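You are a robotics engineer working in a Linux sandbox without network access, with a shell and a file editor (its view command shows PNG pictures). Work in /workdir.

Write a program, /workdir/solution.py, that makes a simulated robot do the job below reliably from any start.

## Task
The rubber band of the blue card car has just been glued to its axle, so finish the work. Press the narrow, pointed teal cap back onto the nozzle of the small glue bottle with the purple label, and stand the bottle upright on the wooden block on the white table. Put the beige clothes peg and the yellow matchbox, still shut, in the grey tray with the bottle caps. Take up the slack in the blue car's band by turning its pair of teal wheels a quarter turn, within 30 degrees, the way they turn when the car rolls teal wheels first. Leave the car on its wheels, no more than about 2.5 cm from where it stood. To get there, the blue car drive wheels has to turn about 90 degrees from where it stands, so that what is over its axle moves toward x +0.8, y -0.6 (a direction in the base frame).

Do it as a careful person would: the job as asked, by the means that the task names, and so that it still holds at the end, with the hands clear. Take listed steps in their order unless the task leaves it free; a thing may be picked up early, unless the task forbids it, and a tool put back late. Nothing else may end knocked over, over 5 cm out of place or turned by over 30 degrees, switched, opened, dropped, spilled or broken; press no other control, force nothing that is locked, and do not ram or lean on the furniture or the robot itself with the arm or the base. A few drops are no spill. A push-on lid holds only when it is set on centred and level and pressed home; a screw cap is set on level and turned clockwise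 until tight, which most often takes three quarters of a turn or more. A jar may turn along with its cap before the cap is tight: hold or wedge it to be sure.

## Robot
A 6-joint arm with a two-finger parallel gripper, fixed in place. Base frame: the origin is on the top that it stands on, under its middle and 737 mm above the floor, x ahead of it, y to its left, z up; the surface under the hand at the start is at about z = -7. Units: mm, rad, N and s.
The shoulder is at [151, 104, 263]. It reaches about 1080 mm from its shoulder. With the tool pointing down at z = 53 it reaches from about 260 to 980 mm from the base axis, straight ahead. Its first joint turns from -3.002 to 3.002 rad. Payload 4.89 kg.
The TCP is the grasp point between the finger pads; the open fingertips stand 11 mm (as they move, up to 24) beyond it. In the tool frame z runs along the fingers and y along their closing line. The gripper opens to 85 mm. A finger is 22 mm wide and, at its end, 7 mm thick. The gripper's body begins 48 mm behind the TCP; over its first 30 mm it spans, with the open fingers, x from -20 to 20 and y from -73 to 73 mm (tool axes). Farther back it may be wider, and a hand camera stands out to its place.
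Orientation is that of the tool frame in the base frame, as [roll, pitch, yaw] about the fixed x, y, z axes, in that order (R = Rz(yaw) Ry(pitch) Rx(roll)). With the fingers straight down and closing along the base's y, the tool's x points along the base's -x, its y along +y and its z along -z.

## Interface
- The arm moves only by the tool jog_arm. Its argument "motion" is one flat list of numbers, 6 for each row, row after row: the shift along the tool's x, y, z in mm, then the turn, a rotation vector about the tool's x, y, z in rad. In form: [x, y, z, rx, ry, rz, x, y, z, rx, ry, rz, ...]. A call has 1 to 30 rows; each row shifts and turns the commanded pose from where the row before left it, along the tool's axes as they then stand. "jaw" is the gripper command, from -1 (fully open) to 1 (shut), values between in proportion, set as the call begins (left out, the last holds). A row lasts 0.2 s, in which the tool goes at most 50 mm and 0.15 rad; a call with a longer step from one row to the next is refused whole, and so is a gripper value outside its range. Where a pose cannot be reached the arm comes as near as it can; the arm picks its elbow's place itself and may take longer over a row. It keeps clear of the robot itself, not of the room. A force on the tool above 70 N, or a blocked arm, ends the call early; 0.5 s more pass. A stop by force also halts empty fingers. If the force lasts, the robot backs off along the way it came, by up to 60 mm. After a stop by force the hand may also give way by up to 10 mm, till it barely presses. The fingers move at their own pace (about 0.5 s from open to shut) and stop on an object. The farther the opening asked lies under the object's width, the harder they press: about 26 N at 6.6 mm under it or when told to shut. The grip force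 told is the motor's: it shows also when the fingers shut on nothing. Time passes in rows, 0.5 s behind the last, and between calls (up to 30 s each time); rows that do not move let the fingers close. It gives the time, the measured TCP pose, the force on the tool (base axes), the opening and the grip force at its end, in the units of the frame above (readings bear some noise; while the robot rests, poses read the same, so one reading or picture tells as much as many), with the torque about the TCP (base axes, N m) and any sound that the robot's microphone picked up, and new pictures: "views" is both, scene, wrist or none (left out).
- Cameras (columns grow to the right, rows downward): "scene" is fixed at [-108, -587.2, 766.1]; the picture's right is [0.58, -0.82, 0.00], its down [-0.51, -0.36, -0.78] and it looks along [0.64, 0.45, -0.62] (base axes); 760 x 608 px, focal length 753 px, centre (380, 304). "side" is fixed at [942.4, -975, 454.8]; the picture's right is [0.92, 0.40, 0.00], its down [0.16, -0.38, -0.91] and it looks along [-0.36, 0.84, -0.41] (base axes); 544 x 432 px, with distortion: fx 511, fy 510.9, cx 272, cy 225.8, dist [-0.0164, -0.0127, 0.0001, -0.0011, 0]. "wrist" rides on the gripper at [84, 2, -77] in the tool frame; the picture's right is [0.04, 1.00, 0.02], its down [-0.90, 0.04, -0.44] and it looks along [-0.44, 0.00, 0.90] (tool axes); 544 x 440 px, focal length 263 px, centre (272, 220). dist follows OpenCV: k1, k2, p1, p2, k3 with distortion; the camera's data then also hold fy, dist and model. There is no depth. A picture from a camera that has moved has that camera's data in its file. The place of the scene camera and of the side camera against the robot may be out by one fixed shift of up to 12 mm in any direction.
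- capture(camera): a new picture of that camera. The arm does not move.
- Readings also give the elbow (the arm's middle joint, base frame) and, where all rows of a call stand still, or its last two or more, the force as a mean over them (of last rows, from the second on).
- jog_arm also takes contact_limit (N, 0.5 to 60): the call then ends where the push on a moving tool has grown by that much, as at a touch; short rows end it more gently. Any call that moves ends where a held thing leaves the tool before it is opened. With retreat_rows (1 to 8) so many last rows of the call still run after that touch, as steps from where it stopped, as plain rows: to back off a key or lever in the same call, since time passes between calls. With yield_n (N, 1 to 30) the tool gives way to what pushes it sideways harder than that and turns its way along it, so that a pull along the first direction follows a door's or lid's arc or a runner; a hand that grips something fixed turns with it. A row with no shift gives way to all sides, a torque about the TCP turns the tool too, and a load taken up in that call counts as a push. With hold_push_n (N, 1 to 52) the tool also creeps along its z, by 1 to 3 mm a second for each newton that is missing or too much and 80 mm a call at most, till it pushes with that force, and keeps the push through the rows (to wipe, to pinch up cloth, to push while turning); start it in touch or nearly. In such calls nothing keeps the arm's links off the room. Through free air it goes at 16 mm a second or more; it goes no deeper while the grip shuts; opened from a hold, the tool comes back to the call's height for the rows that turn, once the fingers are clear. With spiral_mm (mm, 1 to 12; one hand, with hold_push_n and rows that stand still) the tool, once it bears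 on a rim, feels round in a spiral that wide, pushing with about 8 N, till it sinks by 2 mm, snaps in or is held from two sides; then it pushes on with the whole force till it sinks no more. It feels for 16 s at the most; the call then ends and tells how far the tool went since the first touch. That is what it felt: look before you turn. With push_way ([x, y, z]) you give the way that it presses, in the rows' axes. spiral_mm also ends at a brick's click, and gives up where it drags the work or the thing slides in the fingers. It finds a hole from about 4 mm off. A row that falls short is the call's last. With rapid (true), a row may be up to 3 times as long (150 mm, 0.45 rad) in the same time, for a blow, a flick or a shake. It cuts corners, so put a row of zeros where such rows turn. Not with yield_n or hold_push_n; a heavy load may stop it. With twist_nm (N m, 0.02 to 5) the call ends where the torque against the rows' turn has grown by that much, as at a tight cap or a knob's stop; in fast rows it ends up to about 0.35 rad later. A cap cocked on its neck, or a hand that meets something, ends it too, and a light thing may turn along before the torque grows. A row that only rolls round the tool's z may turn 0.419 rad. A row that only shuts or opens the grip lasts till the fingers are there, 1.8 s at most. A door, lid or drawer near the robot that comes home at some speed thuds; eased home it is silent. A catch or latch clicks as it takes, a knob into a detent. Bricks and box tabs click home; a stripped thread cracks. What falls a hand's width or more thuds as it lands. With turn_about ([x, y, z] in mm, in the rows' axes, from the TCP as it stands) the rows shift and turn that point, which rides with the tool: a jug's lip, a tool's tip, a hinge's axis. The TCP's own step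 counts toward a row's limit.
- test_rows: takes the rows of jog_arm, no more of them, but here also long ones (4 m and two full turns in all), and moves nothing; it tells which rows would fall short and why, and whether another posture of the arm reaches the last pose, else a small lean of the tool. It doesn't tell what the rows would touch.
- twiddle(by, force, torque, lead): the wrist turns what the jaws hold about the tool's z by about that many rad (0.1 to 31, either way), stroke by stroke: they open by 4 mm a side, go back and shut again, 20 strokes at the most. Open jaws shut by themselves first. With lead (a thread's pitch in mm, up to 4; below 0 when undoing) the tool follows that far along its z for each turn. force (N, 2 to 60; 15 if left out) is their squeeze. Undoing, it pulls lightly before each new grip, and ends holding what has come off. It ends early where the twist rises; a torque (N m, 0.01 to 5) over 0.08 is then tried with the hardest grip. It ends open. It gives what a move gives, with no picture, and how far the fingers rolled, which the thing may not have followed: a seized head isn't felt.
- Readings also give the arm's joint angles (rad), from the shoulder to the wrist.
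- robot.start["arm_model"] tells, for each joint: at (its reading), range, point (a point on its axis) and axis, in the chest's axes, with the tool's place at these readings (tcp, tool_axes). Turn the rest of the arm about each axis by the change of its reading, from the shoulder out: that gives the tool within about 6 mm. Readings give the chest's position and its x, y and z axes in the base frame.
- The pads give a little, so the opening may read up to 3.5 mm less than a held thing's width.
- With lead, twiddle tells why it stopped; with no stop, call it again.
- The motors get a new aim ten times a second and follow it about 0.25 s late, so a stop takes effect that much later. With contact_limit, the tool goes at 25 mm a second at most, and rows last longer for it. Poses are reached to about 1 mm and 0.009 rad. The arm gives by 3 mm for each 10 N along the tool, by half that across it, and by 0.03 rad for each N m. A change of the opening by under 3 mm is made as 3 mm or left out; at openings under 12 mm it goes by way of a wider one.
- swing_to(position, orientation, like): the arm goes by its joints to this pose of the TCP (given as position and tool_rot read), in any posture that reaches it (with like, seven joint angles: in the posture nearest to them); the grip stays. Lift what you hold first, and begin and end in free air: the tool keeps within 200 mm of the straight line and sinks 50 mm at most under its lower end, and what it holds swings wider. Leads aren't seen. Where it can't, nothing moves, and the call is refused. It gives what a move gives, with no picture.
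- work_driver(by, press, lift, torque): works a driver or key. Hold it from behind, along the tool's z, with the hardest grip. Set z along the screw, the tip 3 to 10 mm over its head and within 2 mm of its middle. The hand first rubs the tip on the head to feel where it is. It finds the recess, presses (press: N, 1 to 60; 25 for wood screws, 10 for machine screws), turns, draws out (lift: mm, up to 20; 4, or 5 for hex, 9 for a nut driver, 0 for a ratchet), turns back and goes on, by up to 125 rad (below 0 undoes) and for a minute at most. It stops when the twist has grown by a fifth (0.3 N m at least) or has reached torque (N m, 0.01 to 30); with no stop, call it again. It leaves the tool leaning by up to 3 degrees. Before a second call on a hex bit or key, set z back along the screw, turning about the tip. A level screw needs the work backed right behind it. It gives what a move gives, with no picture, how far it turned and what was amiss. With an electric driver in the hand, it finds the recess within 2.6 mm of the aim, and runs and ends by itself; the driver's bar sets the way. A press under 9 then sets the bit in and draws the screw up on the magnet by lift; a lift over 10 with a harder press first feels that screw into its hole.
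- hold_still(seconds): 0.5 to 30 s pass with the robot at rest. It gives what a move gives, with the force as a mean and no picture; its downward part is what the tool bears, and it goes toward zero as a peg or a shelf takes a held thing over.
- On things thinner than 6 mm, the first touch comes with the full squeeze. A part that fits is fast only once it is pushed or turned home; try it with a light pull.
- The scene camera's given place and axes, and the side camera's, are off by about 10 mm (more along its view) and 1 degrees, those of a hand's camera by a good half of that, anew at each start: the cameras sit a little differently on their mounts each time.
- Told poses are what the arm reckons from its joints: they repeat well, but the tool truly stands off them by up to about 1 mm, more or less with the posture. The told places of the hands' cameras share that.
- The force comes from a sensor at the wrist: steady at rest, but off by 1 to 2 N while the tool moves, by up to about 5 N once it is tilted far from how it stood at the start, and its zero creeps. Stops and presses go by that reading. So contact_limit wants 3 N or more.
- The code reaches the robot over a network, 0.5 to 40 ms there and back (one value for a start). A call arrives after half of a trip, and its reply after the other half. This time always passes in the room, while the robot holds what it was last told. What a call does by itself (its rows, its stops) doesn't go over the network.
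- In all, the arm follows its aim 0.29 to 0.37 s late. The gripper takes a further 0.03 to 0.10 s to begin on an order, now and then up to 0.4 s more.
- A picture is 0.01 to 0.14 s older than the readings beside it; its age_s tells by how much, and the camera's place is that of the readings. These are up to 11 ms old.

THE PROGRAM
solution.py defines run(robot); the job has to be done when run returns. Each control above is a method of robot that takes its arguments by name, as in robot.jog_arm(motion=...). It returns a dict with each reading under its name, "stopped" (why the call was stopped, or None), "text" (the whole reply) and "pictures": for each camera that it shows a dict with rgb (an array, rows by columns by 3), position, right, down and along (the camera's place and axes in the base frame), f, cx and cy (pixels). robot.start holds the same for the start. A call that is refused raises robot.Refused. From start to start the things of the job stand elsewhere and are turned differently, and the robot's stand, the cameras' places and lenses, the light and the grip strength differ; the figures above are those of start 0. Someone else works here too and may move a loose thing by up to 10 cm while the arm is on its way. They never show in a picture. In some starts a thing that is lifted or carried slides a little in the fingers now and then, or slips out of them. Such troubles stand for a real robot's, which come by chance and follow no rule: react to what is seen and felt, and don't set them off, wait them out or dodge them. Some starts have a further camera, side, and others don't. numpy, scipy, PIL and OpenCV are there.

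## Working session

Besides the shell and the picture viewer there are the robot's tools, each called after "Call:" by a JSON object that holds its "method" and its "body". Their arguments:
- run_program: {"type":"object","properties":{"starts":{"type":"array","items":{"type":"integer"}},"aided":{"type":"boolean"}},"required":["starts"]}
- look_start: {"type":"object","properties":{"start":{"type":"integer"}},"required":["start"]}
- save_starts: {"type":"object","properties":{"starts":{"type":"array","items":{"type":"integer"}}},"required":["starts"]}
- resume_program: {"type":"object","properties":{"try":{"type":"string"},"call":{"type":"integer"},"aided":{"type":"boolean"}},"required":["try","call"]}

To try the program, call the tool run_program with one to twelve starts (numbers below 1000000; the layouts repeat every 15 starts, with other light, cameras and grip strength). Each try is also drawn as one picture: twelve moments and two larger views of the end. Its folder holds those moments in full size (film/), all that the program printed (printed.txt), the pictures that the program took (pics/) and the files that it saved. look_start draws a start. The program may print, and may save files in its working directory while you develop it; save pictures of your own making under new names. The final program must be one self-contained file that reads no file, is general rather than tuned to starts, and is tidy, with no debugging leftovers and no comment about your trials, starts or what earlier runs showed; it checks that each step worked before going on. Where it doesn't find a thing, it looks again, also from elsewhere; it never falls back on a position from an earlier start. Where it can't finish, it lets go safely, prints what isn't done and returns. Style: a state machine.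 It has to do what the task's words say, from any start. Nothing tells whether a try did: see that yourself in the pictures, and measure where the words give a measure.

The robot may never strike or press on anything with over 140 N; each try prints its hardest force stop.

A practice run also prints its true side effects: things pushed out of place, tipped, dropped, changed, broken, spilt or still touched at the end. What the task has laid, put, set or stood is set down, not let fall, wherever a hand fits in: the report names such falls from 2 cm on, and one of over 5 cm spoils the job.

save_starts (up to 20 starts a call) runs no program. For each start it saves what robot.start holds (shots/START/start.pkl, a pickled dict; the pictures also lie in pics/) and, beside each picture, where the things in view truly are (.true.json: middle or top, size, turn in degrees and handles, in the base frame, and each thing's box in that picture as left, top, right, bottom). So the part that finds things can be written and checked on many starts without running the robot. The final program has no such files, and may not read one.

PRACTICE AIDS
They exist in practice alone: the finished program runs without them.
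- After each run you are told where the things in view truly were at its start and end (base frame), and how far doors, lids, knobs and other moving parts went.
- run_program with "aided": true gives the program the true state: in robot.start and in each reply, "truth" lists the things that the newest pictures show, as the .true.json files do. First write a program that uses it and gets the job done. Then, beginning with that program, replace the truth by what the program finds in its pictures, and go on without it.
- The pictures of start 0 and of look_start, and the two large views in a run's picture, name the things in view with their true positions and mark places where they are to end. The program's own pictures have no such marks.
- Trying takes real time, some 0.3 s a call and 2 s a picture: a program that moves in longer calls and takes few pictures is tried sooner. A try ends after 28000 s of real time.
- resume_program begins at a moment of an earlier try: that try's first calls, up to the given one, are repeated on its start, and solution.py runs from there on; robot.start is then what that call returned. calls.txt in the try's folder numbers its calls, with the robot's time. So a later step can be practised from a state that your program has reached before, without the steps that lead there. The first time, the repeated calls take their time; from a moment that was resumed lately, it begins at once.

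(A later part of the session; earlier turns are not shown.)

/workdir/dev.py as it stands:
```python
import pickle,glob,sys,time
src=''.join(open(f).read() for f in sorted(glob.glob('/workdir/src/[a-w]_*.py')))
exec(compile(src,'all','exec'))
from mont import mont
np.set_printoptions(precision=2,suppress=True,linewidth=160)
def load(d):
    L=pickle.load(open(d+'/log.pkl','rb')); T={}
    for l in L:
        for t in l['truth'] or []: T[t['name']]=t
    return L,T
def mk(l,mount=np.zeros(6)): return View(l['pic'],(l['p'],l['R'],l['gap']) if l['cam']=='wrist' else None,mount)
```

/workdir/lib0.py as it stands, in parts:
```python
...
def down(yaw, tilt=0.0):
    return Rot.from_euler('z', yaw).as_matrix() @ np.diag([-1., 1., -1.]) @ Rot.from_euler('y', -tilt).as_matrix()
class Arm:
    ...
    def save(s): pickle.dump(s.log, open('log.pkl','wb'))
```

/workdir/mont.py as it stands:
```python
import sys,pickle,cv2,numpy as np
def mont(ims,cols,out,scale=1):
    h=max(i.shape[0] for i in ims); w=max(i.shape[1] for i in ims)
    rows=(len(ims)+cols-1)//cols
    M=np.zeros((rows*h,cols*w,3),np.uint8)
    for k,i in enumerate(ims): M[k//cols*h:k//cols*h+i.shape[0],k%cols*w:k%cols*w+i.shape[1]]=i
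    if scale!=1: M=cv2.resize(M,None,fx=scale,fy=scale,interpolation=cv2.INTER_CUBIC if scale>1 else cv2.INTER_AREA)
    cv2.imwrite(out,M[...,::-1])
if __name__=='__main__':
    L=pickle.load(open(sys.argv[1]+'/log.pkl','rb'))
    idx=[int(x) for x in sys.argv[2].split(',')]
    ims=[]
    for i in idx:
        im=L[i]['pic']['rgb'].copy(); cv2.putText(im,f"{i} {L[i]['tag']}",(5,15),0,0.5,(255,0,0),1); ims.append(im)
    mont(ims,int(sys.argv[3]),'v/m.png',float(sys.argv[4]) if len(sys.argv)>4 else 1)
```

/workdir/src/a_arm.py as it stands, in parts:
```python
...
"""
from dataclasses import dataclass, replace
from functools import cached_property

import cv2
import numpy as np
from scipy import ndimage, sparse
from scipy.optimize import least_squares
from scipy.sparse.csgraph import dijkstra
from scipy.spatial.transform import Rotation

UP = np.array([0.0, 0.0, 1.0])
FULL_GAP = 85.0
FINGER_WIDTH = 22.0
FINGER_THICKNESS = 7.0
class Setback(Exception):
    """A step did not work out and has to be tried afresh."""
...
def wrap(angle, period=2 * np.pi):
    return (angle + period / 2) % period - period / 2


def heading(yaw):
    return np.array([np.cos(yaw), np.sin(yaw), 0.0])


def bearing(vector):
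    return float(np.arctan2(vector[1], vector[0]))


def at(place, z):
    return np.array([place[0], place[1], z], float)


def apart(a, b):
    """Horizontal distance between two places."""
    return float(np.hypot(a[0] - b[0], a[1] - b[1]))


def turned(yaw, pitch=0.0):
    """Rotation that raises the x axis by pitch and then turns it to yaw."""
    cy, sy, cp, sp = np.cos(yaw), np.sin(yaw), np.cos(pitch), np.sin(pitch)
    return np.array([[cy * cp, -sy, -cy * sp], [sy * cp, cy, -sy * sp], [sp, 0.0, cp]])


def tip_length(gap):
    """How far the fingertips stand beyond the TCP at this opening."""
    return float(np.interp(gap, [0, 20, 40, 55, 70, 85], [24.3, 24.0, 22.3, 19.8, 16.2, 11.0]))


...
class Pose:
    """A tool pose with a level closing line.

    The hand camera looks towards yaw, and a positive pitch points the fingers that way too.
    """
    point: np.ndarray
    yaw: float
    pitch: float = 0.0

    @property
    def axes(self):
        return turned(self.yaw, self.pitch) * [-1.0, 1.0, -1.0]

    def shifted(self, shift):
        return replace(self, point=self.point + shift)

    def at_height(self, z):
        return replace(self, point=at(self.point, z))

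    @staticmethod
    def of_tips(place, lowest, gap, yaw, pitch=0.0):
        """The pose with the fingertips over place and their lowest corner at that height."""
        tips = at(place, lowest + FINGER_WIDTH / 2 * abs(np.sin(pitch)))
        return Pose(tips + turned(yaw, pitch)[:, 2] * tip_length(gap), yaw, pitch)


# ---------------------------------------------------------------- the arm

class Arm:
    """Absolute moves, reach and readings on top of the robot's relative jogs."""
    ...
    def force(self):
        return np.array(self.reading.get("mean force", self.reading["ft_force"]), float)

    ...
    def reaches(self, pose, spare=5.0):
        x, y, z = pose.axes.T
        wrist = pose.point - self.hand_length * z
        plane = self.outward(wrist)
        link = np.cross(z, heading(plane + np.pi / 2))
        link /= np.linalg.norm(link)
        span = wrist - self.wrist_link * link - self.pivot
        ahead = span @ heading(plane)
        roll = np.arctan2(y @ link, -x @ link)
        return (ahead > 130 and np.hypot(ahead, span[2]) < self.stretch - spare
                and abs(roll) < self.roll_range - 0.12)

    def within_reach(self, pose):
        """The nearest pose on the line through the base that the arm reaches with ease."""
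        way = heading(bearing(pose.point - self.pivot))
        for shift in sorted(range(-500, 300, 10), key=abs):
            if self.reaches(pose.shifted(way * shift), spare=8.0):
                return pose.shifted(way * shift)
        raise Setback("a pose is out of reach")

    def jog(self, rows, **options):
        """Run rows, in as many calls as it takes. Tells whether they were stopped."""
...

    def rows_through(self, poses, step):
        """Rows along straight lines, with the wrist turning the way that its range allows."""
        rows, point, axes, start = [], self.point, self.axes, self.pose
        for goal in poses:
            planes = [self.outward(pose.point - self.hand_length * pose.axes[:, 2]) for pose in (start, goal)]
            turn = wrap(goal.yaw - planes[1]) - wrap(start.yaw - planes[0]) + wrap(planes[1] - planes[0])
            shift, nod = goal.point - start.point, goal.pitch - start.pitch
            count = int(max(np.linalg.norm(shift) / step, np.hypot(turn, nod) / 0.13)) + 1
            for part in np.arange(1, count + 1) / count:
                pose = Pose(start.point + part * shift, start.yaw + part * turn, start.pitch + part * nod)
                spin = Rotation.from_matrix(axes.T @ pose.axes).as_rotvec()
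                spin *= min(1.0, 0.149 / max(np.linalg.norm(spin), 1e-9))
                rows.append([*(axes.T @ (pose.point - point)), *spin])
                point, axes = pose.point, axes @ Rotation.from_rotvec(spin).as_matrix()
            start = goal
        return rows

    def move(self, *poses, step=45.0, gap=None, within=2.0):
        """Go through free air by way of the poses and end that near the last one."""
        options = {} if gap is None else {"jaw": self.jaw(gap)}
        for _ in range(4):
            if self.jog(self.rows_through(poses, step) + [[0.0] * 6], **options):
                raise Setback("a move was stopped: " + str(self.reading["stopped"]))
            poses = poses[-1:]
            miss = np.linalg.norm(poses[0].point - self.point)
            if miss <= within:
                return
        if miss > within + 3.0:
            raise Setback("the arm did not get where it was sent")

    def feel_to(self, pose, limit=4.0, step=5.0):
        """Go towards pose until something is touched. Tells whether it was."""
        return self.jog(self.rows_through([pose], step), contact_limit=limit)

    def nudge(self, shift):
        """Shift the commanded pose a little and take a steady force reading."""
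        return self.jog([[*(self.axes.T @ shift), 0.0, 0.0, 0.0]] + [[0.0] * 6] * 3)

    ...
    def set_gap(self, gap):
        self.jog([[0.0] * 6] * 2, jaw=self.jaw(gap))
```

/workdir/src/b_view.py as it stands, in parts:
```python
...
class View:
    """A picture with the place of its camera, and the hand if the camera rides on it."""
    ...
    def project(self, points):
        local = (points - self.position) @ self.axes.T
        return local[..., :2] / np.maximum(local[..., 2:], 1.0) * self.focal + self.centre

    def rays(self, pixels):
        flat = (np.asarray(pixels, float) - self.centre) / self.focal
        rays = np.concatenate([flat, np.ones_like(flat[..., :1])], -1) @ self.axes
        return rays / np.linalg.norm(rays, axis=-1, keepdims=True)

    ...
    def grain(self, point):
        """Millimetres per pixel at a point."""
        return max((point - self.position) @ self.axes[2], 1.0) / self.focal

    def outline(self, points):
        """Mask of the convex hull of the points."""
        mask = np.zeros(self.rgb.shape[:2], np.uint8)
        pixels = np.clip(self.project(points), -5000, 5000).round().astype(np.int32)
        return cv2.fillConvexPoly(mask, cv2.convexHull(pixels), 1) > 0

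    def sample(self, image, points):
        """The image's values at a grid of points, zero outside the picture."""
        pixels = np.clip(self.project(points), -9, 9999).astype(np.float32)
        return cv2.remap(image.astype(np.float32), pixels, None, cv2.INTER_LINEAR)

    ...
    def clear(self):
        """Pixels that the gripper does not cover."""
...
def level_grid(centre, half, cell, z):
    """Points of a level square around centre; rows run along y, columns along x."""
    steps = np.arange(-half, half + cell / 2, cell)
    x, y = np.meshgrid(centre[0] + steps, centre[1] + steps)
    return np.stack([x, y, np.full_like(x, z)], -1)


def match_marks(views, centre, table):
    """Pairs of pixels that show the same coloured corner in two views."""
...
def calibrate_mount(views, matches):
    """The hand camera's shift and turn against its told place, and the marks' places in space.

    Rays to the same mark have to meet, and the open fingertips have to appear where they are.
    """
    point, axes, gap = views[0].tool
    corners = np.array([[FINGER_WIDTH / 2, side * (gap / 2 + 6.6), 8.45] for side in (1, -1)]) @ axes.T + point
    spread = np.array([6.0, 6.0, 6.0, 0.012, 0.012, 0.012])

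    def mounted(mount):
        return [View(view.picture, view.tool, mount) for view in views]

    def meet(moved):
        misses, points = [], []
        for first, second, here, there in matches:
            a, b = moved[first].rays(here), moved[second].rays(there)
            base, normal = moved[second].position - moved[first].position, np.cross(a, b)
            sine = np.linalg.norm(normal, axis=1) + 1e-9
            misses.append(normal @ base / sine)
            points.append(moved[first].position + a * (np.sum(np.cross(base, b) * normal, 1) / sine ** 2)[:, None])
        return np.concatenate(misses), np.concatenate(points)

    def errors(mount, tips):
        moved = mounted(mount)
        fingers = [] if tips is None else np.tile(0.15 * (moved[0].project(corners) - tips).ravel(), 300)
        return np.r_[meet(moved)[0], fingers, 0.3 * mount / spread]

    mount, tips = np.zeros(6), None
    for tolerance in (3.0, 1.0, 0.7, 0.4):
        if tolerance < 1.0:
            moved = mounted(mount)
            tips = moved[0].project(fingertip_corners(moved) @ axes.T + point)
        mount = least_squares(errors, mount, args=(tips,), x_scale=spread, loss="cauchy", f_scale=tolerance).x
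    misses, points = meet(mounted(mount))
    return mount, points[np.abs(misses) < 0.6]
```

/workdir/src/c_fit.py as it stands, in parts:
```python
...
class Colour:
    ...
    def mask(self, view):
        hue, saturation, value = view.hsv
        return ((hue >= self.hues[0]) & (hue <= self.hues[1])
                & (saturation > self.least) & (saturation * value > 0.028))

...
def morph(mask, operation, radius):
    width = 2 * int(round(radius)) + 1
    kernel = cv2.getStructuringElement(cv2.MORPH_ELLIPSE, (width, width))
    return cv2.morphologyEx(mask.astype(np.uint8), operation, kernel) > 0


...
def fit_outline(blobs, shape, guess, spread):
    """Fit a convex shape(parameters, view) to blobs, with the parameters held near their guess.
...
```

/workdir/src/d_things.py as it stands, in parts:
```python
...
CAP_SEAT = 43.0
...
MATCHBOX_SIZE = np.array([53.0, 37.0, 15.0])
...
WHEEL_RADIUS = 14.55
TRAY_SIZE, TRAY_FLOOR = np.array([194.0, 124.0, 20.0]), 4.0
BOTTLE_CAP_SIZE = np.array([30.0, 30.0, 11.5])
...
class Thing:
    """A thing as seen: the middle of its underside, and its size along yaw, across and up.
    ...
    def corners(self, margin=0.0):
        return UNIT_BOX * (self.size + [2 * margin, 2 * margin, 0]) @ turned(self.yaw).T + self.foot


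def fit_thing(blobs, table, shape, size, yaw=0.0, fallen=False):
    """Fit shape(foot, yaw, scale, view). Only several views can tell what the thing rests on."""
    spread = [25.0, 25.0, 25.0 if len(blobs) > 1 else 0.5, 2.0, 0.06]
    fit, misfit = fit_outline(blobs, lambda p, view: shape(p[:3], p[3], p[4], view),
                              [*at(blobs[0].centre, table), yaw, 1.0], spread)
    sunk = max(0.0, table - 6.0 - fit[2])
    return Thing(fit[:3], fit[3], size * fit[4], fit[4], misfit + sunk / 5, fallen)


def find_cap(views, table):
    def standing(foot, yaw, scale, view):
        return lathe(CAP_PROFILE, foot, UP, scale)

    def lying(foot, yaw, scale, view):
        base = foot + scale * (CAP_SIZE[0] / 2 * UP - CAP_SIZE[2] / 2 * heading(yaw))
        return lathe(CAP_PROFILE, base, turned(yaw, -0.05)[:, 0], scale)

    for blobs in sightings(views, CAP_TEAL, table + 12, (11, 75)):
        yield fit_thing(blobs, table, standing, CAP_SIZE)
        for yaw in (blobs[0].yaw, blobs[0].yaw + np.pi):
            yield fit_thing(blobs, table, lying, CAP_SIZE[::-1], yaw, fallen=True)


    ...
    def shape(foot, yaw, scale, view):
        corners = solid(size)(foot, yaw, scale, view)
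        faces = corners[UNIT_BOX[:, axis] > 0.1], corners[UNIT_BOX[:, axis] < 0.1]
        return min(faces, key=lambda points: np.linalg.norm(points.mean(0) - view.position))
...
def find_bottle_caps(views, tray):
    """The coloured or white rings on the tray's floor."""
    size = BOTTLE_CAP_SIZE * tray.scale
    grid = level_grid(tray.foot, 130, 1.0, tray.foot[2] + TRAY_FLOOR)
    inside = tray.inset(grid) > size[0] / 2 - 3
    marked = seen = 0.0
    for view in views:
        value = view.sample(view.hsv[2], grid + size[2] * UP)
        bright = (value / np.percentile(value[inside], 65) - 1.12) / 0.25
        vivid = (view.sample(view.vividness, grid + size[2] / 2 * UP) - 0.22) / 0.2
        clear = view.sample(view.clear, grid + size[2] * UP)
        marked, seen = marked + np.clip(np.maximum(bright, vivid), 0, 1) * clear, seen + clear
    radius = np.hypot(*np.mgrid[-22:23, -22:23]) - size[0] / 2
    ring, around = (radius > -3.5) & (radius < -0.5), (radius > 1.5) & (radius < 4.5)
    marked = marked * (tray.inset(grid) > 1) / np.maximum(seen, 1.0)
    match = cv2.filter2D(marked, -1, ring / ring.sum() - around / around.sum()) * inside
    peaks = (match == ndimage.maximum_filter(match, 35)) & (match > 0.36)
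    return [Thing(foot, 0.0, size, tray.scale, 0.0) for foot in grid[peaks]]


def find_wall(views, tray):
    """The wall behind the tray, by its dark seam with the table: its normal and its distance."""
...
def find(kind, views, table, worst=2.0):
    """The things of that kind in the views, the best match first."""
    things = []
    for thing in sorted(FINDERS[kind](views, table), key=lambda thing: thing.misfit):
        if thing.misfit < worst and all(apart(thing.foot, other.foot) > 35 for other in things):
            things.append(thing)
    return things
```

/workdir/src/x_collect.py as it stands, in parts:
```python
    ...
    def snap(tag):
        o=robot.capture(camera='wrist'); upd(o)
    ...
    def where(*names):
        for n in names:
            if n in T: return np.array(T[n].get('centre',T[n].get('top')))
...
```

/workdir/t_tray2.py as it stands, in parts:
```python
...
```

```bash
cd /workdir && sed -i 's|view.sample(view.vividness, grid + size\[2\] / 2 \* UP)|view.sample(view.vividness, grid + 0.85 * size[2] * UP)|; s|np.array(\[194.0, 124.0, 20.0\])|np.array([195.0, 125.0, 20.0])|' src/d_things.py && python3 t_tray2.py | cut -d'|' -f2- | head -8
cat > src/e_room.py <<'EOF'


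# ---------------------------------------------------------------- the room

def hand_points(gap):
    """Points on those sides of the hand that could meet something, in the tool frame."""
    tip, inner = tip_length(gap), gap / 2
    knuckle = 64 + gap / 9
    finger = [(11, inner, tip), (11, inner + 3.5, tip), (11, inner + FINGER_THICKNESS, tip),
              (11, inner, tip - 18), (8, inner + 12, tip - 8), (8, inner + 14, tip - 18),
              (19, inner, tip - 38), (19, inner + 17, tip - 38), (19, (inner + 17 + knuckle) / 2, tip - 48),
              (14, knuckle, tip - 80 + gap / 3.5), (20, knuckle, tip - 100), (38, 38, -60), (38, 38, -120)]
    points = [(x * half, side * y, z) for half, y, z in finger for x in (-1, -0.5, 0, 0.5, 1) for side in (1, -1)]
    camera = [(x, y, z) for x in (58, 84, 110) for y in (-26, 0, 26) for z in (-62, -108)]
    wrist = [(*(radius * way), z) for way in COMPASS[::2] for radius, z in ((56, -125), (56, -200), (62, -320))]
    return np.array(points + camera + wrist, float)


class Room:
    """What stands on the table, as far as the pictures have shown, and the wall behind it."""

    CELL = 3.0
    TALL = np.arange(40.0, 170.0, 15.0)

    def __init__(self, centre, table):
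        self.table = table
        self.grid = level_grid(centre, 810, self.CELL, table)
        self.littered = np.ones(self.grid.shape[:2], bool)
        self.solid = np.ones((len(self.TALL), *self.littered.shape), bool)
        self.known = {}
        self.bottle_caps = []
        self.wall = heading(0.0), np.inf

    def update(self, views):
        """Space through which the bare table is seen is empty."""
        bare, covered, hidden = np.zeros((3, *self.littered.shape), bool)
        for view in views:
            steep = np.linalg.norm(self.grid - view.position, axis=-1) < 2.2 * (view.position[2] - self.table)
            known = np.zeros_like(view.clear)
            for thing in self.known.values():
                if view.grain(thing.foot) * view.focal > thing.size[0]:
                    known |= view.outline(thing.corners(4.0))
            bare |= steep & (view.sample(view.bare, self.grid) > 0.5)
            covered |= steep & (view.sample(view.clear & ~view.bare & ~known, self.grid) > 0.5)
            hidden |= steep & (view.sample(known, self.grid) > 0.5)
            surely_bare = ndimage.binary_erosion(view.bare, iterations=2)
            for layer, height in zip(self.solid, self.TALL):
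                layer &= view.sample(surely_bare, self.grid + height * UP) < 0.5
        self.littered = ~bare & (covered | self.littered & ~hidden)

    def remove(self, kind):
        if kind in self.known:
            elsewhere = self.known.pop(kind).inset(self.grid) < -4
            self.littered &= elsewhere
            self.solid &= elsewhere

    def heights(self, points, bulky_height, ignore=None):
        """How high things stand at a grid of points; bulky litter has at least the given height."""
        bulky = morph(self.littered, cv2.MORPH_OPEN, 2)
        relief = np.maximum(np.where(bulky, bulky_height, 4.0) * self.littered,
                            (self.solid * (self.TALL[:, None, None] + 8)).max(0))
        heights = lookup(relief, self.grid, points)
        things = [thing for kind, thing in self.known.items() if kind != ignore] + self.bottle_caps
        for thing in self.known.values():
            heights[thing.inset(points) > -4] = 0.0
        for thing in things:
            inset = thing.inset(points)
            covers = np.abs(inset) < 3 if thing is self.known.get("tray") else inset > 0
            heights = np.maximum(heights, covers * (thing.top - self.table))
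        return heights

    def wall_gap(self, points):
        normal, distance = self.wall
        return distance - (points @ normal).max(-1)


def lookup(values, grid, points):
    """The values of a level grid's cells at the points."""
    cells = np.rint((points - grid[0, 0])[..., :2] / (grid[0, 1, 0] - grid[0, 0, 0]))
    column, row = np.moveaxis(np.clip(cells, 0, len(grid) - 1).astype(int), -1, 0)
    return values[row, column]


class Surroundings:
    """Distances to whatever stands around one place, for several heights."""

    LEVELS = np.array([0.0, 5, 12, 18, 24, 33, 45, 60, 80, 100, 125, 150, 200])

    def __init__(self, room, centre, ignore=None, half=260, cell=1.0):
        self.room = room
        self.grid = level_grid(centre, half, cell, room.table)
        heights = room.heights(self.grid, 30.0, ignore)

        def depth(mask):
            return cell * np.clip(cv2.distanceTransform(mask.astype(np.uint8), cv2.DIST_L2, 5) - 0.5, 0, 99)

        self.distances = np.stack([depth(heights <= level) - depth(heights > level) for level in self.LEVELS], -1)

    def clearance(self, points, litter=False):
        """The least sideways distance of each set of points, heeding flat litter only if asked to."""
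        levels = np.searchsorted(self.LEVELS, points[..., 2] - self.room.table - 2) - 1
        levels = np.maximum(levels, 0 if litter else 1)[..., None]
        return np.take_along_axis(lookup(self.distances, self.grid, points), levels, -1).min((-1, -2))
EOF
cat > t_room.py <<'EOF'
from dev import *
ims=[]
for d in [sorted(glob.glob('runs/00[56]*'))[int(i)] for i in sys.argv[1].split(',')]:
    L,T=load(d); m=np.load(d+'/mount.npy'); z0=T['matchbox']['foot_top_z'][0]
    for i in (4,19,20,25):
        v=mk(L[i],m); im=np.clip(v.balanced*190,0,255).astype(np.uint8).copy()
        nb=~v.bare&v.clear; e=nb&~ndimage.binary_erosion(nb); im[e]=(255,0,255); ims.append(im[:400,40:500])
mont(ims,4,'v/t.png',0.9)
EOF
python3 t_room.py 0,4,8,10
```

```text
 6 [-0.18  1.16] [0.5  0.55] | 6 [0.46 0.6 ] [0.54 0.31] [ 4. 15.]
 6 [-1.41 -0.58] [0.74 0.58] | 6 [-0.81 -0.63] [0.75 0.69] [ 4. 15.]
 6 [-0.04 -0.99] [0.64 0.79] | 6 [-0.07 -0.61] [0.49 0.3 ] [ 4. 15.]
 6 [-0.22  0.4 ] [1.1  0.39] | 6 [0.08 0.62] [1.53 0.24] [ 5. 17.]
 6 [-0.11  0.55] [0.5  0.34] | 6 [-0.04 -0.19] [0.7  0.46] [ 4. 17.]
 6 [-1.41 -0.18] [0.13 0.51] | 6 [-0.66 -0.13] [0.42 0.57] [ 4. 16.]
 6 [-1.09 -0.24] [0.71 0.47] | 6 [-1.37 -0.49] [0.5  0.33] [ 3. 14.]
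 6 [-0.96  0.61] [0.5  0.34] | 6 [-0.4 -0.1] [0.55 0.16] [ 4. 17.]
```

View /workdir/v/t.png

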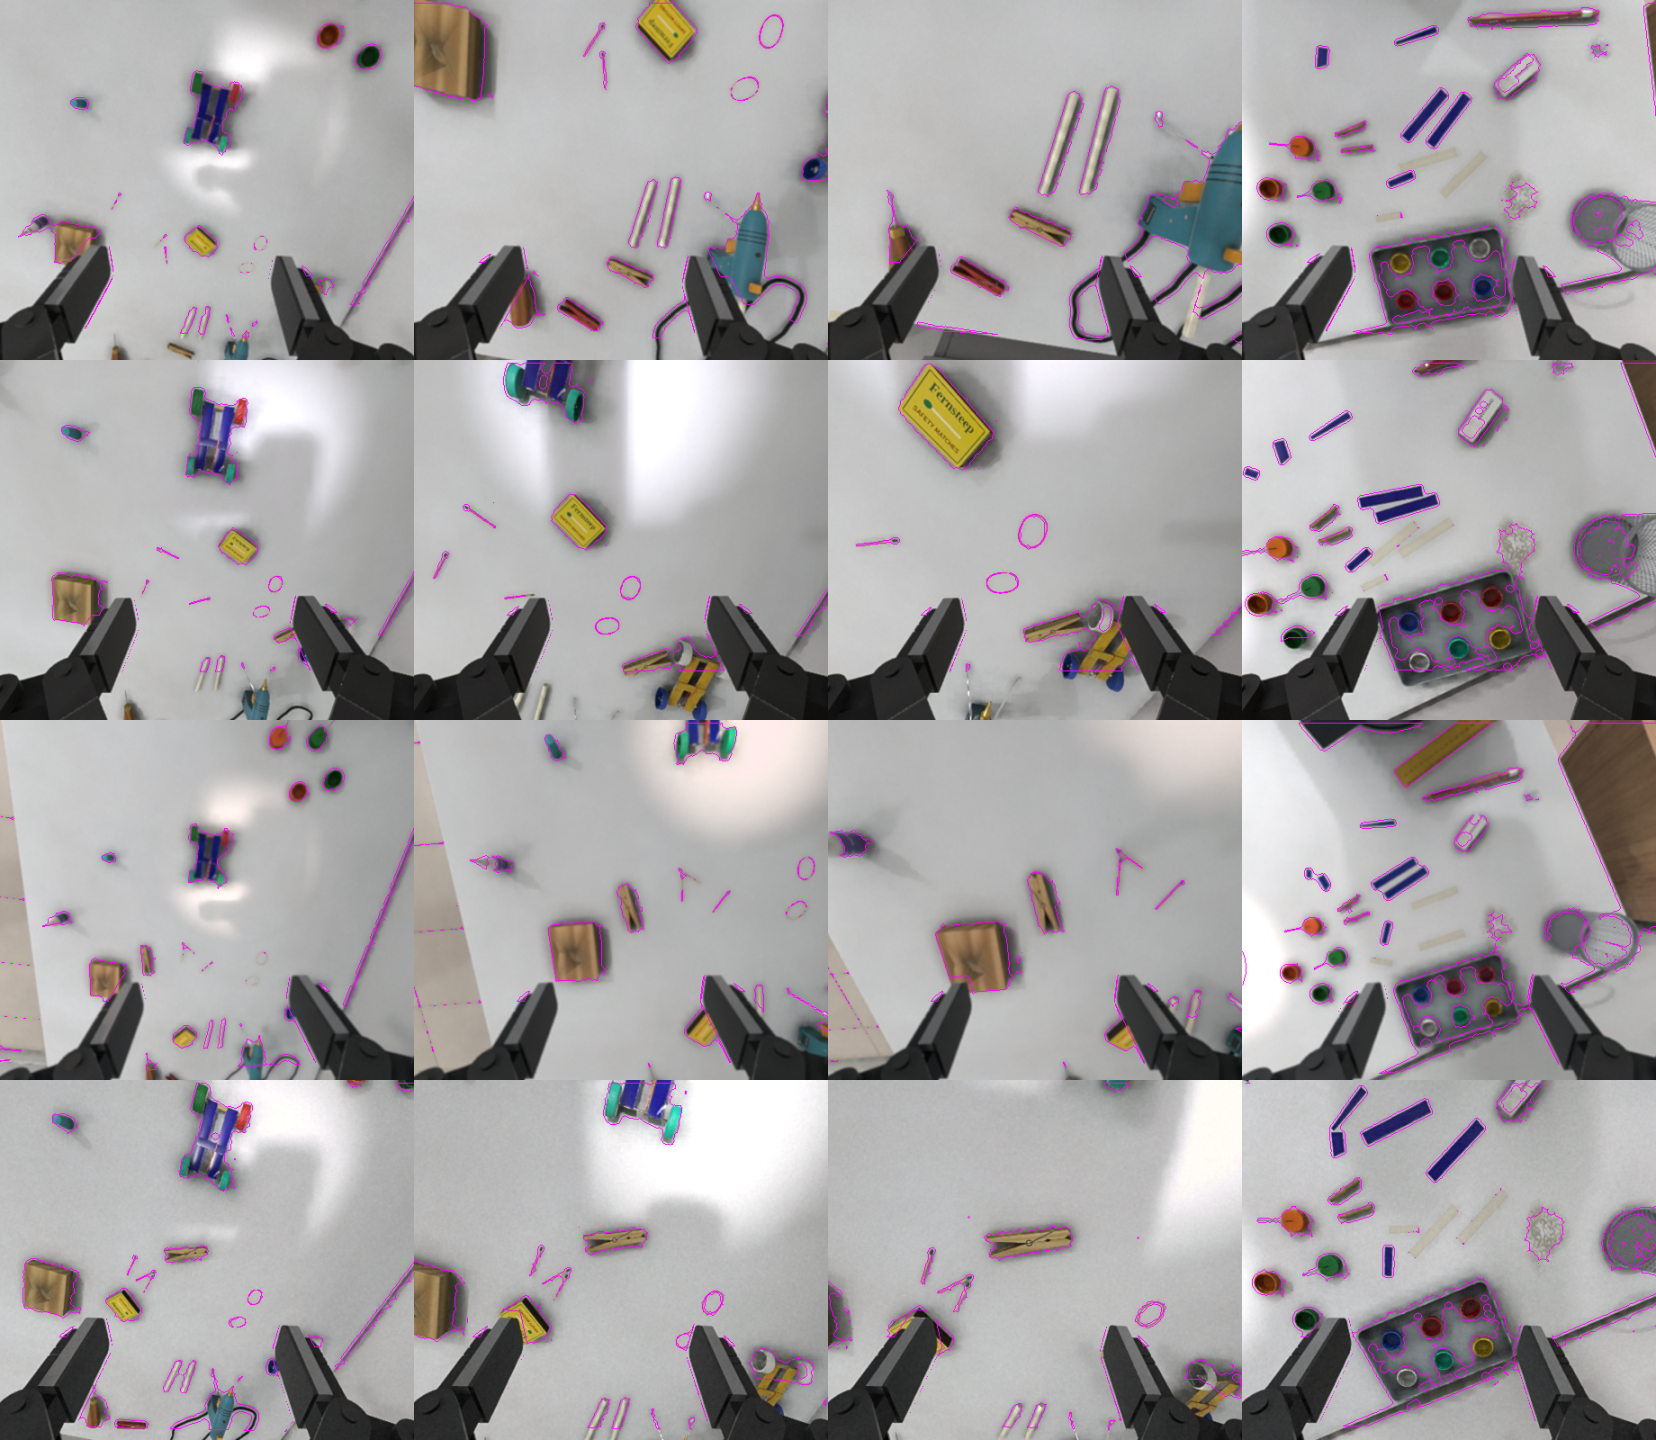

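```bash
cd /workdir && python3 - <<'EOF'
s=open('src/a_arm.py').read()
s=s.replace('''from dataclasses import dataclass, replace
from functools import cached_property
''','''from collections import Counter
from dataclasses import dataclass, replace
from enum import Enum
from functools import cached_property
from itertools import product
''').replace("from scipy import ndimage, sparse\n","from scipy import ndimage\n").replace("from scipy.sparse.csgraph import dijkstra\n","")
s=s.replace('''    def at_height(self, z):
        return replace(self, point=at(self.point, z))
''','''    def at_height(self, z):
        return replace(self, point=at(self.point, z))

    def apply(self, points):
        """Tool-frame points in the base frame."""
        return points @ self.axes.T + self.point

    def by_point(self, point):
        """The pose that has this tool-frame point where this one has the TCP."""
        return self.shifted(-self.axes @ point)
''')
s=s.replace('''        return (ahead > 130 and np.hypot(ahead, span[2]) < self.stretch - spare
                and abs(roll) < self.roll_range - 0.12)
''','''        return (ahead > 130 and np.hypot(ahead, span[2]) < self.stretch - spare
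                and abs(roll) < self.roll_range - 0.12 and self.pivot[2] + span[2] > 150)
''')
a=s.index('    def rows_through'); b=s.index('    def move(')
s=s[:a]+'''    def between(self, start, goal, step):
        """Poses along a straight line, with the wrist turning the way that its range allows."""
        planes = [self.outward(pose.point - self.hand_length * pose.axes[:, 2]) for pose in (start, goal)]
        turn = wrap(goal.yaw - planes[1]) - wrap(start.yaw - planes[0]) + wrap(planes[1] - planes[0])
        shift, nod = goal.point - start.point, goal.pitch - start.pitch
        count = int(max(np.linalg.norm(shift) / step, np.hypot(turn, nod) / 0.13)) + 1
        return [Pose(start.point + part * shift, start.yaw + part * turn, start.pitch + part * nod)
                for part in np.arange(1, count + 1) / count]

    def rows_through(self, poses, step):
        rows, point, axes = [], self.point, self.axes
        for start, goal in zip([self.pose, *poses], poses):
            for pose in self.between(start, goal, step):
                spin = Rotation.from_matrix(axes.T @ pose.axes).as_rotvec()
                spin *= min(1.0, 0.149 / max(np.linalg.norm(spin), 1e-9))
                rows.append([*(axes.T @ (pose.point - point)), *spin])
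                point, axes = pose.point, axes @ Rotation.from_rotvec(spin).as_matrix()
        return rows

'''+s[b:]
a=s.index('    def nudge'); b=s.index('    @staticmethod\n    def jaw')
s=s[:a]+'''    def nudge(self, shift, step=2.0):
        """Shift the commanded pose, keeping what push there is, and take a steady force reading."""
        count = int(np.linalg.norm(shift) / step) + 1
        if self.jog([[*(self.axes.T @ shift / count), 0.0, 0.0, 0.0]] * count + [[0.0] * 6] * 3):
            raise Setback("a push was stopped: " + str(self.reading["stopped"]))

'''+s[b:]
open('src/a_arm.py','w').write(s)
s=open('src/e_room.py').read()
s=s.replace("surely_bare = ndimage.binary_erosion(view.bare, iterations=2)","surely_bare = morph(morph(view.bare, cv2.MORPH_ERODE, 8), cv2.MORPH_DILATE, 6)")
s=s.replace("view.sample(view.clear & ~view.bare & ~known, self.grid)","view.sample(morph(view.clear, cv2.MORPH_ERODE, 4) & ~view.bare & ~known, self.grid)")
open('src/e_room.py','w').write(s)
EOF
sed -i 's|grid + 0.85 \* size|grid + 0.8 * size|' src/d_things.py
cat > src/f_worker.py <<'EOF'


# ---------------------------------------------------------------- skills

@dataclass(frozen=True)
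class Load:
    """A thing in the fingers: its foot and outline in the tool frame, and the pitch that stands it upright."""
    kind: str
    foot: np.ndarray
    points: np.ndarray
    pitch: float
    gap: float

    @staticmethod
    def taken(kind, thing, pose, gap):
        """The closing fingers centre the thing and turn it parallel to themselves."""
        yaw = thing.yaw - wrap(thing.yaw - pose.yaw, np.pi / 2)
        across = pose.axes[:, 1]
        thing = replace(thing, yaw=yaw, foot=thing.foot + across * (across @ (pose.point - thing.foot)))
        foot, pitch = thing.foot, pose.pitch
        if thing.fallen and kind in ROUND_KINDS:
            foot = foot + thing.size[2] / 2 * UP - thing.size[0] / 2 * heading(yaw)
            pitch += np.pi / 2 * np.cos(yaw - pose.yaw)
        return Load(kind, (foot - pose.point) @ pose.axes, (thing.rim() - pose.point) @ pose.axes, pitch, gap)

    def pose_for(self, foot, yaw):
        return Pose(foot, yaw, self.pitch).by_point(self.foot)


def grasp_options(kind, thing):
    """Ways to take a thing: how awkward each is, the pose, the opening before and the width gripped."""
    lowest = thing.foot[2] + TIP_HEIGHTS[kind]
    pitches = np.arange(-0.7, 0.71, 0.1)
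    if kind in ROUND_KINDS and not thing.fallen:
        for yaw, pitch, slack in product(np.arange(24) * np.pi / 12, pitches, (20, 10)):
            pose = Pose.of_tips(thing.foot, lowest, thing.size[1], yaw, pitch)
            yield 12 * abs(pitch) - slack / 10, pose, thing.size[1] + slack, thing.size[1]
        return
    if kind in ROUND_KINDS:
        lowest = thing.foot[2] + 2.5
        stances = [(0.0, 0.0, pitch) for pitch in (-1.05, -1.15)] + [(np.pi, 0.0, pitch) for pitch in (0.52, 0.42)]
        offsets = (3.0,) if kind == "cap" else (-12.0, -8.0)
    else:
        turns = np.arange(0, 4, 1 if kind == "matchbox" else 2) * np.pi / 2
        skews = {"peg": np.arange(-1.0, 1.01, 0.2), "matchbox": (-0.3, -0.15, 0.0, 0.15, 0.3)}.get(kind, (0.0,))
        stances = list(product(turns, skews, pitches))
        offsets = {"peg": (5.0, -3.0, 13.0, 21.0, -11.0), "matchbox": (0.0, 9.0, -9.0)}.get(kind, (0.0,))
    for (turn, skew, pitch), offset, slack in product(stances, offsets, (18, 9)):
        lengthwise = abs(np.sin(turn)) > 0.5
        if lengthwise and offset:
            continue
        width = thing.size[0 if lengthwise else 1]
        pose = Pose.of_tips(thing.foot + offset * heading(thing.yaw), lowest, width, thing.yaw + turn + skew, pitch)
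        opening = width / np.cos(skew) + FINGER_WIDTH * abs(np.tan(skew)) + slack
        awkward = 12 * abs(pitch) + 14 * abs(skew) + 6 * lengthwise + abs(offset - offsets[0]) / 5 - slack / 10
        yield awkward, pose, min(opening, FULL_GAP), width


class Worker:
    """Looks for things, takes them and sets them down."""

    def __init__(self, robot):
        self.robot, self.arm = robot, Arm(robot)
        self.mount = np.zeros(6)
        self.camera = (np.array(robot.start["pictures"]["wrist"]["position"]) - self.arm.point) @ self.arm.axes
        self.hub = at(self.arm.point, 0.0)
        self.room = None
        self.load = None
        self.overview = []
        self.close_views = {}
        self.missed_grasps = []

    # Getting about

    def body(self, gap=None):
        """Tool-frame points of the hand and its load."""
        points = hand_points(self.arm.gap if gap is None else gap)
        return points if self.load is None else np.vstack([points, self.load.points])

    def ground(self):
        """The height at which each place of the room can be passed with room to spare."""
        return ndimage.maximum_filter(self.room.heights(self.room.grid, 68.0), 11) + self.room.table + 14

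    def travel(self, goal, gap=None):
        """Go up, across and down: well above everything when empty, and low over the table with a load."""
        arm, room, start, ground = self.arm, self.room, self.arm.pose, self.ground()
        body = self.body(max(arm.gap, gap or 0.0))
        least = room.table + (28 if self.load else 125)
        margin = min(25.0, room.wall_gap(start.apply(body)), room.wall_gap(goal.apply(body))) - 3

        def route(*vias):
            legs = zip([start, *vias], [*vias, goal])
            poses = [start] + [pose for leg in legs for pose in arm.between(*leg, 30.0)]
            points = np.array([pose.apply(body) for pose in poses])
            if room.wall_gap(points).min() < margin:
                return np.inf, poses
            lift = (np.maximum(lookup(ground, room.grid, points), least) - points[..., 2]).max(1)
            heights = ndimage.maximum_filter1d(lift + [pose.point[2] for pose in poses], 3)
            drop = np.maximum(points[..., 2].min(1) + lift - least - 15, 0) if self.load else 0.0
            heights = np.maximum(ndimage.grey_closing(heights, 5), min(start.point[2], goal.point[2]))
            return len(poses) + np.sum(drop) / 15, [pose.at_height(z) for pose, z in zip(poses, heights)]

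        routes = [route()]
        if routes[0][0] > len(routes[0][1]) + 4:
            halfway = routes[0][1][len(routes[0][1]) // 2]
            for place, like in product(level_grid(halfway.point, 300, 75, 0).reshape(-1, 3), (start, halfway, goal)):
                via = replace(like, point=at(place, halfway.point[2]))
                if arm.reaches(via) and room.holds(place, self.hub):
                    routes.append(route(via))
            away = -room.wall[0] * 110
            routes.append(route(start.shifted(away), goal.shifted(away)))
        cost, poses = min(routes, key=lambda option: option[0])
        if not np.isfinite(cost):
            raise Setback("the wall is in the way")
        arm.move(*[arm.within_reach(pose) for pose in poses], goal, gap=gap, step=35.0 if self.load else 48.0)

    # Looking

    def capture(self, camera="wrist"):
        picture = self.robot.capture(camera=camera)["pictures"][camera]
        tool = (self.arm.point, self.arm.axes, self.arm.gap) if camera == "wrist" else None
        view = View(picture, tool, self.mount)
        if tool and self.load:
            view.clear = view.clear & ~morph(view.outline(self.arm.pose.apply(self.load.points)), cv2.MORPH_DILATE, 14)
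        return view

    def view_from(self, place, yaw, pitch):
        """A picture with the hand camera high in the air at place."""
        self.arm.move(self.arm.within_reach(Pose(place, yaw, pitch).by_point(self.camera)), step=48.0)
        return self.capture()

    def look_at(self, aim, turn, slant, distance):
        """A picture of aim, from as near as may be to that side of the arm, slant and distance."""
        gap = None if self.load else FULL_GAP
        body, ground = self.body(gap), self.ground()
        changes = product(np.arange(-0.75, 0.76, 0.25), np.arange(-0.2, 0.71, 0.1), (0, 30, 60, 110, 180))
        for swing, lean, back in sorted(changes, key=lambda c: abs(c[0]) + 2.5 * abs(c[1]) + c[2] / 120):
            yaw = self.arm.outward(aim) + turn + swing
            place = aim + (distance + back) * turned(yaw, slant + lean)[:, 2]
            pose = Pose(place, yaw, slant + lean - 0.3).by_point(self.camera)
            points = pose.apply(body)
            if (self.arm.reaches(pose) and self.room.wall_gap(points) > 25
                    and np.all(points[:, 2] > lookup(ground, self.room.grid, points))):
                self.travel(pose, gap)
                return self.capture()
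        return None

    def leads(self, kind):
        """Places where the thing might be, from ever more pictures."""
        def sighted(views):
            things = [(thing.misfit + view.grain(thing.foot) / 4 + 0.5 * thing.fallen, thing)
                      for view in views for thing in find(kind, [view], self.room.table, worst=2.6)]
            things = [(rank - 0.25 * sum(apart(thing.foot, other.foot) < 40 for _, other in things), thing)
                      for rank, thing in things if apart(thing.foot, self.arm.pivot) < 1200]
            return [thing.foot for _, thing in sorted(things, key=lambda entry: entry[0])]

        if kind in self.room.known:
            yield self.room.known[kind].foot
        else:
            yield from sighted(self.overview)
        for centre, height in ((self.arm.point, 340), (self.hub, 400)):
            centre = centre - self.room.wall[0] * max(0.0, 260 - self.room.wall_gap(centre[None]))
            for turn in (0.0, 1.4, 2.7, -1.4, -2.7):
                pose = Pose(at(centre, height), self.arm.outward(centre) + turn, 0.1).by_point(self.camera)
                self.travel(self.arm.within_reach(pose), None if self.load else FULL_GAP)
                yield from sighted([self.capture(), self.capture("scene")])

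    def inspect(self, kind, lead):
        """Look at a place from two sides; gives the thing if it is in both pictures."""
        turn, slant, distance = VANTAGES.get(kind, (0.9, 0.3, 235))
        side = np.copysign(turn, wrap(self.arm.pose.yaw - self.arm.outward(self.arm.point)))
        views = [self.look_at(lead + 10 * UP, way, slant, distance) for way in (side, -side)]
        if None in views:
            return None
        things = find(kind, views, self.room.table)
        self.room.remove(kind)
        if things:
            self.room.known[kind], self.close_views[kind] = things[0], views
        self.room.update(views)
        return self.room.known.get(kind)

    def locate(self, kind):
        """Find the thing and measure it from close by."""
        tried = []
        for lead in self.leads(kind):
            if any(apart(lead, place) < 45 for place in tried):
                continue
            tried.append(lead)
            for _ in range(3):
                thing = self.inspect(kind, lead)
                if thing is None:
                    break
                if apart(thing.foot, lead) < 35:
                    return thing
                lead = thing.foot
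        raise Setback(f"the {kind} is nowhere to be seen")

    def confirm_unmoved(self, kind, z):
        """Check that the coloured patches which the thing showed at height z are still there."""
        thing = self.room.known[kind]
        grid = level_grid(thing.foot, 120, 1.0, z)
        vivid = np.all([view.sample(view.vividness, grid) > 0.22 for view in self.close_views[kind]], 0)
        core = morph(vivid & (thing.inset(grid) > 0), cv2.MORPH_ERODE, 2)
        view = self.capture()
        marks = core & ~morph(core, cv2.MORPH_ERODE, 3) & (view.sample(view.clear, grid) > 0.5)
        if marks.any() and np.mean(view.sample(view.vividness, grid)[marks] > 0.14) < 0.75:
            raise Setback(f"the {kind} has moved")

    # Handling

    def plan_grasp(self, kind, thing):
        around = Surroundings(self.room, thing.foot, ignore=kind)
        best_cost, best = np.inf, None
        for awkward, pose, opening, width in sorted(grasp_options(kind, thing), key=lambda option: option[0]):
            if awkward > best_cost:
                break
            if not (self.arm.reaches(pose) and self.arm.reaches(pose.shifted(45 * UP))):
                continue
            points = pose.apply(hand_points(opening))
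            if self.room.wall_gap(points) < WALL_MARGIN:
                continue
            cost = (awkward + max(0.0, 12 - around.clearance(points)) ** 2 / 10
                    + 3 * (around.clearance(points - 3 * UP, litter=True) < 1)
                    + 0.3 * abs(wrap(pose.yaw - self.arm.outward(pose.point)))
                    + sum(4 * (apart(pose.point, other.point) < 6 and abs(wrap(pose.yaw - other.yaw)) < 0.3)
                          for other in self.missed_grasps))
            if cost < best_cost:
                best_cost, best = cost, (pose, opening, width)
        if best is None:
            raise Setback(f"the {kind} is out of reach")
        return best

    def grasp(self, kind, thing):
        """Shut the fingers on a thing that has just been located."""
        arm = self.arm
        pose, opening, width = self.plan_grasp(kind, thing)
        above = max(thing.size[2] - TIP_HEIGHTS[kind], 10.0) + 22
        self.travel(arm.within_reach(pose.shifted(above * UP)), opening)
        self.confirm_unmoved(kind, thing.top - (12 if kind in ROUND_KINDS and not thing.fallen else 3))
        arm.move(pose.shifted((above - 10) * UP), within=0.9)
        self.missed_grasps.append(pose)
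        if arm.feel_to(pose, limit=5.0) and arm.point[2] > pose.point[2] + 2:
            raise Setback(f"the fingers met something beside the {kind}")
        arm.move(pose, step=5.0, within=1.0)
        for gap in np.arange(opening - 7, width, -7):
            arm.set_gap(gap)
        arm.set_gap(max(width - 14, 0.0) if width > 28 else 0.0)
        if not width - 6.5 < arm.gap < width + 4.5:
            arm.set_gap(opening)
            raise Setback(f"the fingers did not get the {kind}")
        self.missed_grasps.pop()
        self.load = Load.taken(kind, thing, arm.pose, arm.gap)
        self.room.remove(kind)

    def confirm_held(self):
        if self.arm.gap < self.load.gap - 5:
            raise Setback(f"the {self.load.kind} slipped out of the fingers")

    def touch_down(self, pose, above=12.0, below=5.0):
        """Lower the hand gently until it or its load touches. Gives how far above pose that was."""
        if (self.arm.feel_to(pose.shifted(above * UP))
                or self.arm.feel_to(pose.shifted(-below * UP), limit=3.0, step=1.2)):
            return self.arm.point[2] - pose.point[2]
        return -np.inf

    def release(self):
        """Open a little, note where the load stands and draw the fingers out upwards."""
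        arm, load = self.arm, self.load
        points, foot = arm.pose.apply(load.points), arm.pose.apply(load.foot)
        size = np.ptp(points @ turned(arm.pose.yaw), axis=0)
        self.room.known[load.kind] = Thing(foot, arm.pose.yaw, size, 1.0, 0.0)
        self.load = None
        arm.set_gap(load.gap + RELEASE_SLACK[load.kind])
        self.withdraw(points[:, 2].max() + 40 - arm.point[2])

    def withdraw(self, rise):
        pose = self.arm.pose
        self.arm.move(pose.shifted(rise / 2 * UP), self.arm.within_reach(pose.shifted(rise * UP)), step=12.0)

    def set_down(self, foot, yaw, leeway=7.0, onto=None):
        """Carry the load to a place, feel that it rests there and let go."""
        pose = self.load.pose_for(foot, yaw)
        self.travel(pose.shifted(26 * UP))
        self.confirm_held()
        if onto:
            self.confirm_unmoved(*onto)
        self.arm.move(pose.shifted(22 * UP), within=0.9)
        if not -np.inf < self.touch_down(pose) < leeway:
            raise Setback(f"the {self.load.kind} did not come to rest where it should")
        self.confirm_held()
        self.release()

    def set_aside(self):
        """Stand the load on a free part of the table where it is easy to take again."""
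        arm, room = self.arm, self.room
        around = Surroundings(room, self.hub, half=520, cell=2.0)
        places = level_grid(self.hub, 400, 16, room.table).reshape(-1, 3)
        places = np.array([place for place in places if room.holds(place, self.hub) and room.wall_gap(place[None]) > 170
                           and arm.reaches(Pose(place + 60 * UP, arm.outward(place)), spare=60.0)])
        options = []
        for yaw in arm.pose.yaw + np.arange(-5, 7) * np.pi / 6:
            pose = self.load.pose_for(np.zeros(3), yaw)
            points = pose.apply(self.body(self.load.gap + 12)) + places[:, None]
            costs = (np.linalg.norm(places - arm.point, axis=1) / 30 + abs(wrap(yaw - arm.pose.yaw))
                     - np.minimum(around.clearance(points), 45) - np.minimum(around.clearance(points, True), 15))
            options += [(cost, place, yaw) for cost, place in zip(costs, places)]
        for _, place, yaw in sorted(options, key=lambda option: option[0]):
            if arm.reaches(self.load.pose_for(place, yaw), spare=30.0):
                return self.set_down(place, yaw, leeway=22.0)
        raise Setback("there is no free place on the table")

    def let_go(self):
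        """After a setback: put down what is held and get clear."""
        arm = self.arm
        if self.load:
            arm.jog([[0.0] * 6] * 3)
            if arm.gap < self.load.gap - 5:
                self.room.known[self.load.kind] = Thing(at(arm.point, self.room.table), 0.0, np.ones(3), 1.0, 0.0)
                self.load = None
        self.withdraw(25.0 if self.load else max(self.room.table + 130 - arm.point[2], 10.0))
        if self.load:
            self.set_aside()
EOF
cat > src/g_job.py <<'EOF'


# ---------------------------------------------------------------- the job

class State(Enum):
    SURVEY = "survey the table"
    SEAT_CAP = "set the cap on the nozzle"
    PRESS_CAP = "press the cap home"
    STAND_BOTTLE = "stand the bottle on the block"
    STOW_PEG = "put the peg in the tray"
    STOW_MATCHBOX = "put the matchbox in the tray"
    WIND = "turn the teal wheels"
    DONE = "done"


class Job(Worker):
    """The state machine: each step checks its own result and gives the next state."""

    ATTEMPTS = 7

    def __init__(self, robot):
        super().__init__(robot)
        self.cap_top = None
        self.car_home = None
        self.wound = 0.0

    def run(self):
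        steps = {State.SURVEY: self.survey, State.SEAT_CAP: self.seat_cap, State.PRESS_CAP: self.press_cap,
                 State.STAND_BOTTLE: self.stand_bottle, State.STOW_PEG: self.stow_peg,
                 State.STOW_MATCHBOX: self.stow_matchbox, State.WIND: self.wind}
        order, state, visits, undone = list(State), State.SURVEY, Counter(), []
        while state is not State.DONE:
            visits[state] += 1
            if visits[state] > self.ATTEMPTS:
                undone.append(state)
                state = order[order.index(state) + 1]
                continue
            try:
                state = steps[state]()
            except (Setback, self.robot.Refused) as trouble:
                print(f"Could not {state.value}: {trouble}")
                self.recover()
        self.withdraw(80.0)
        print("Not done: " + ", ".join(state.value for state in undone) if undone else "The job is done.")

    def recover(self):
        for _ in range(3):
            try:
                return self.let_go()
            except (Setback, self.robot.Refused) as trouble:
                print(f"Could not let go: {trouble}")

    def survey(self):
        """Calibrate the hand camera, feel the table's height and find the wall."""
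        arm = self.arm
        fixed = [View(picture) for name, picture in self.robot.start["pictures"].items() if name != "wrist"]
        cars = [car for view in fixed for car in find("car", [view], 0.0, worst=3.0)]
        if cars:
            self.hub = cars[0].foot
        outward = arm.outward(self.hub)
        views = [self.view_from(at(self.hub - back * heading(outward + turn), height), outward + turn, pitch)
                 for turn, height, pitch, back in SURVEY_VIEWS]
        self.mount = calibrate_mount(views, match_marks(views, self.hub, -4.0))
        views = [View(view.picture, view.tool, self.mount) for view in views]
        self.overview = views + fixed
        self.room = Room(self.hub, -4.0)
        self.room.update(views)
        self.room = Room(self.hub, self.feel_table())
        self.room.update(views)
        self.hub = at(self.hub, self.room.table)
        lead = next(self.leads("tray"), None)
        if lead is None:
            raise Setback("the tray is nowhere to be seen")
        views.append(self.look_at(lead, 0.0, 0.65, 450))
        trays = find("tray", views[-1:], self.room.table)
        if not trays:
            raise Setback("the tray is nowhere to be seen")
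        self.room.known["tray"], self.room.wall = trays[0], find_wall(views, trays[0])
        views += [self.look_at(trays[0].foot, turn, 0.5, 400) for turn in (-0.7, 0.7)]
        self.room.wall = find_wall(views, trays[0])
        self.room.update(views[-3:])
        return State.SEAT_CAP

    def feel_table(self):
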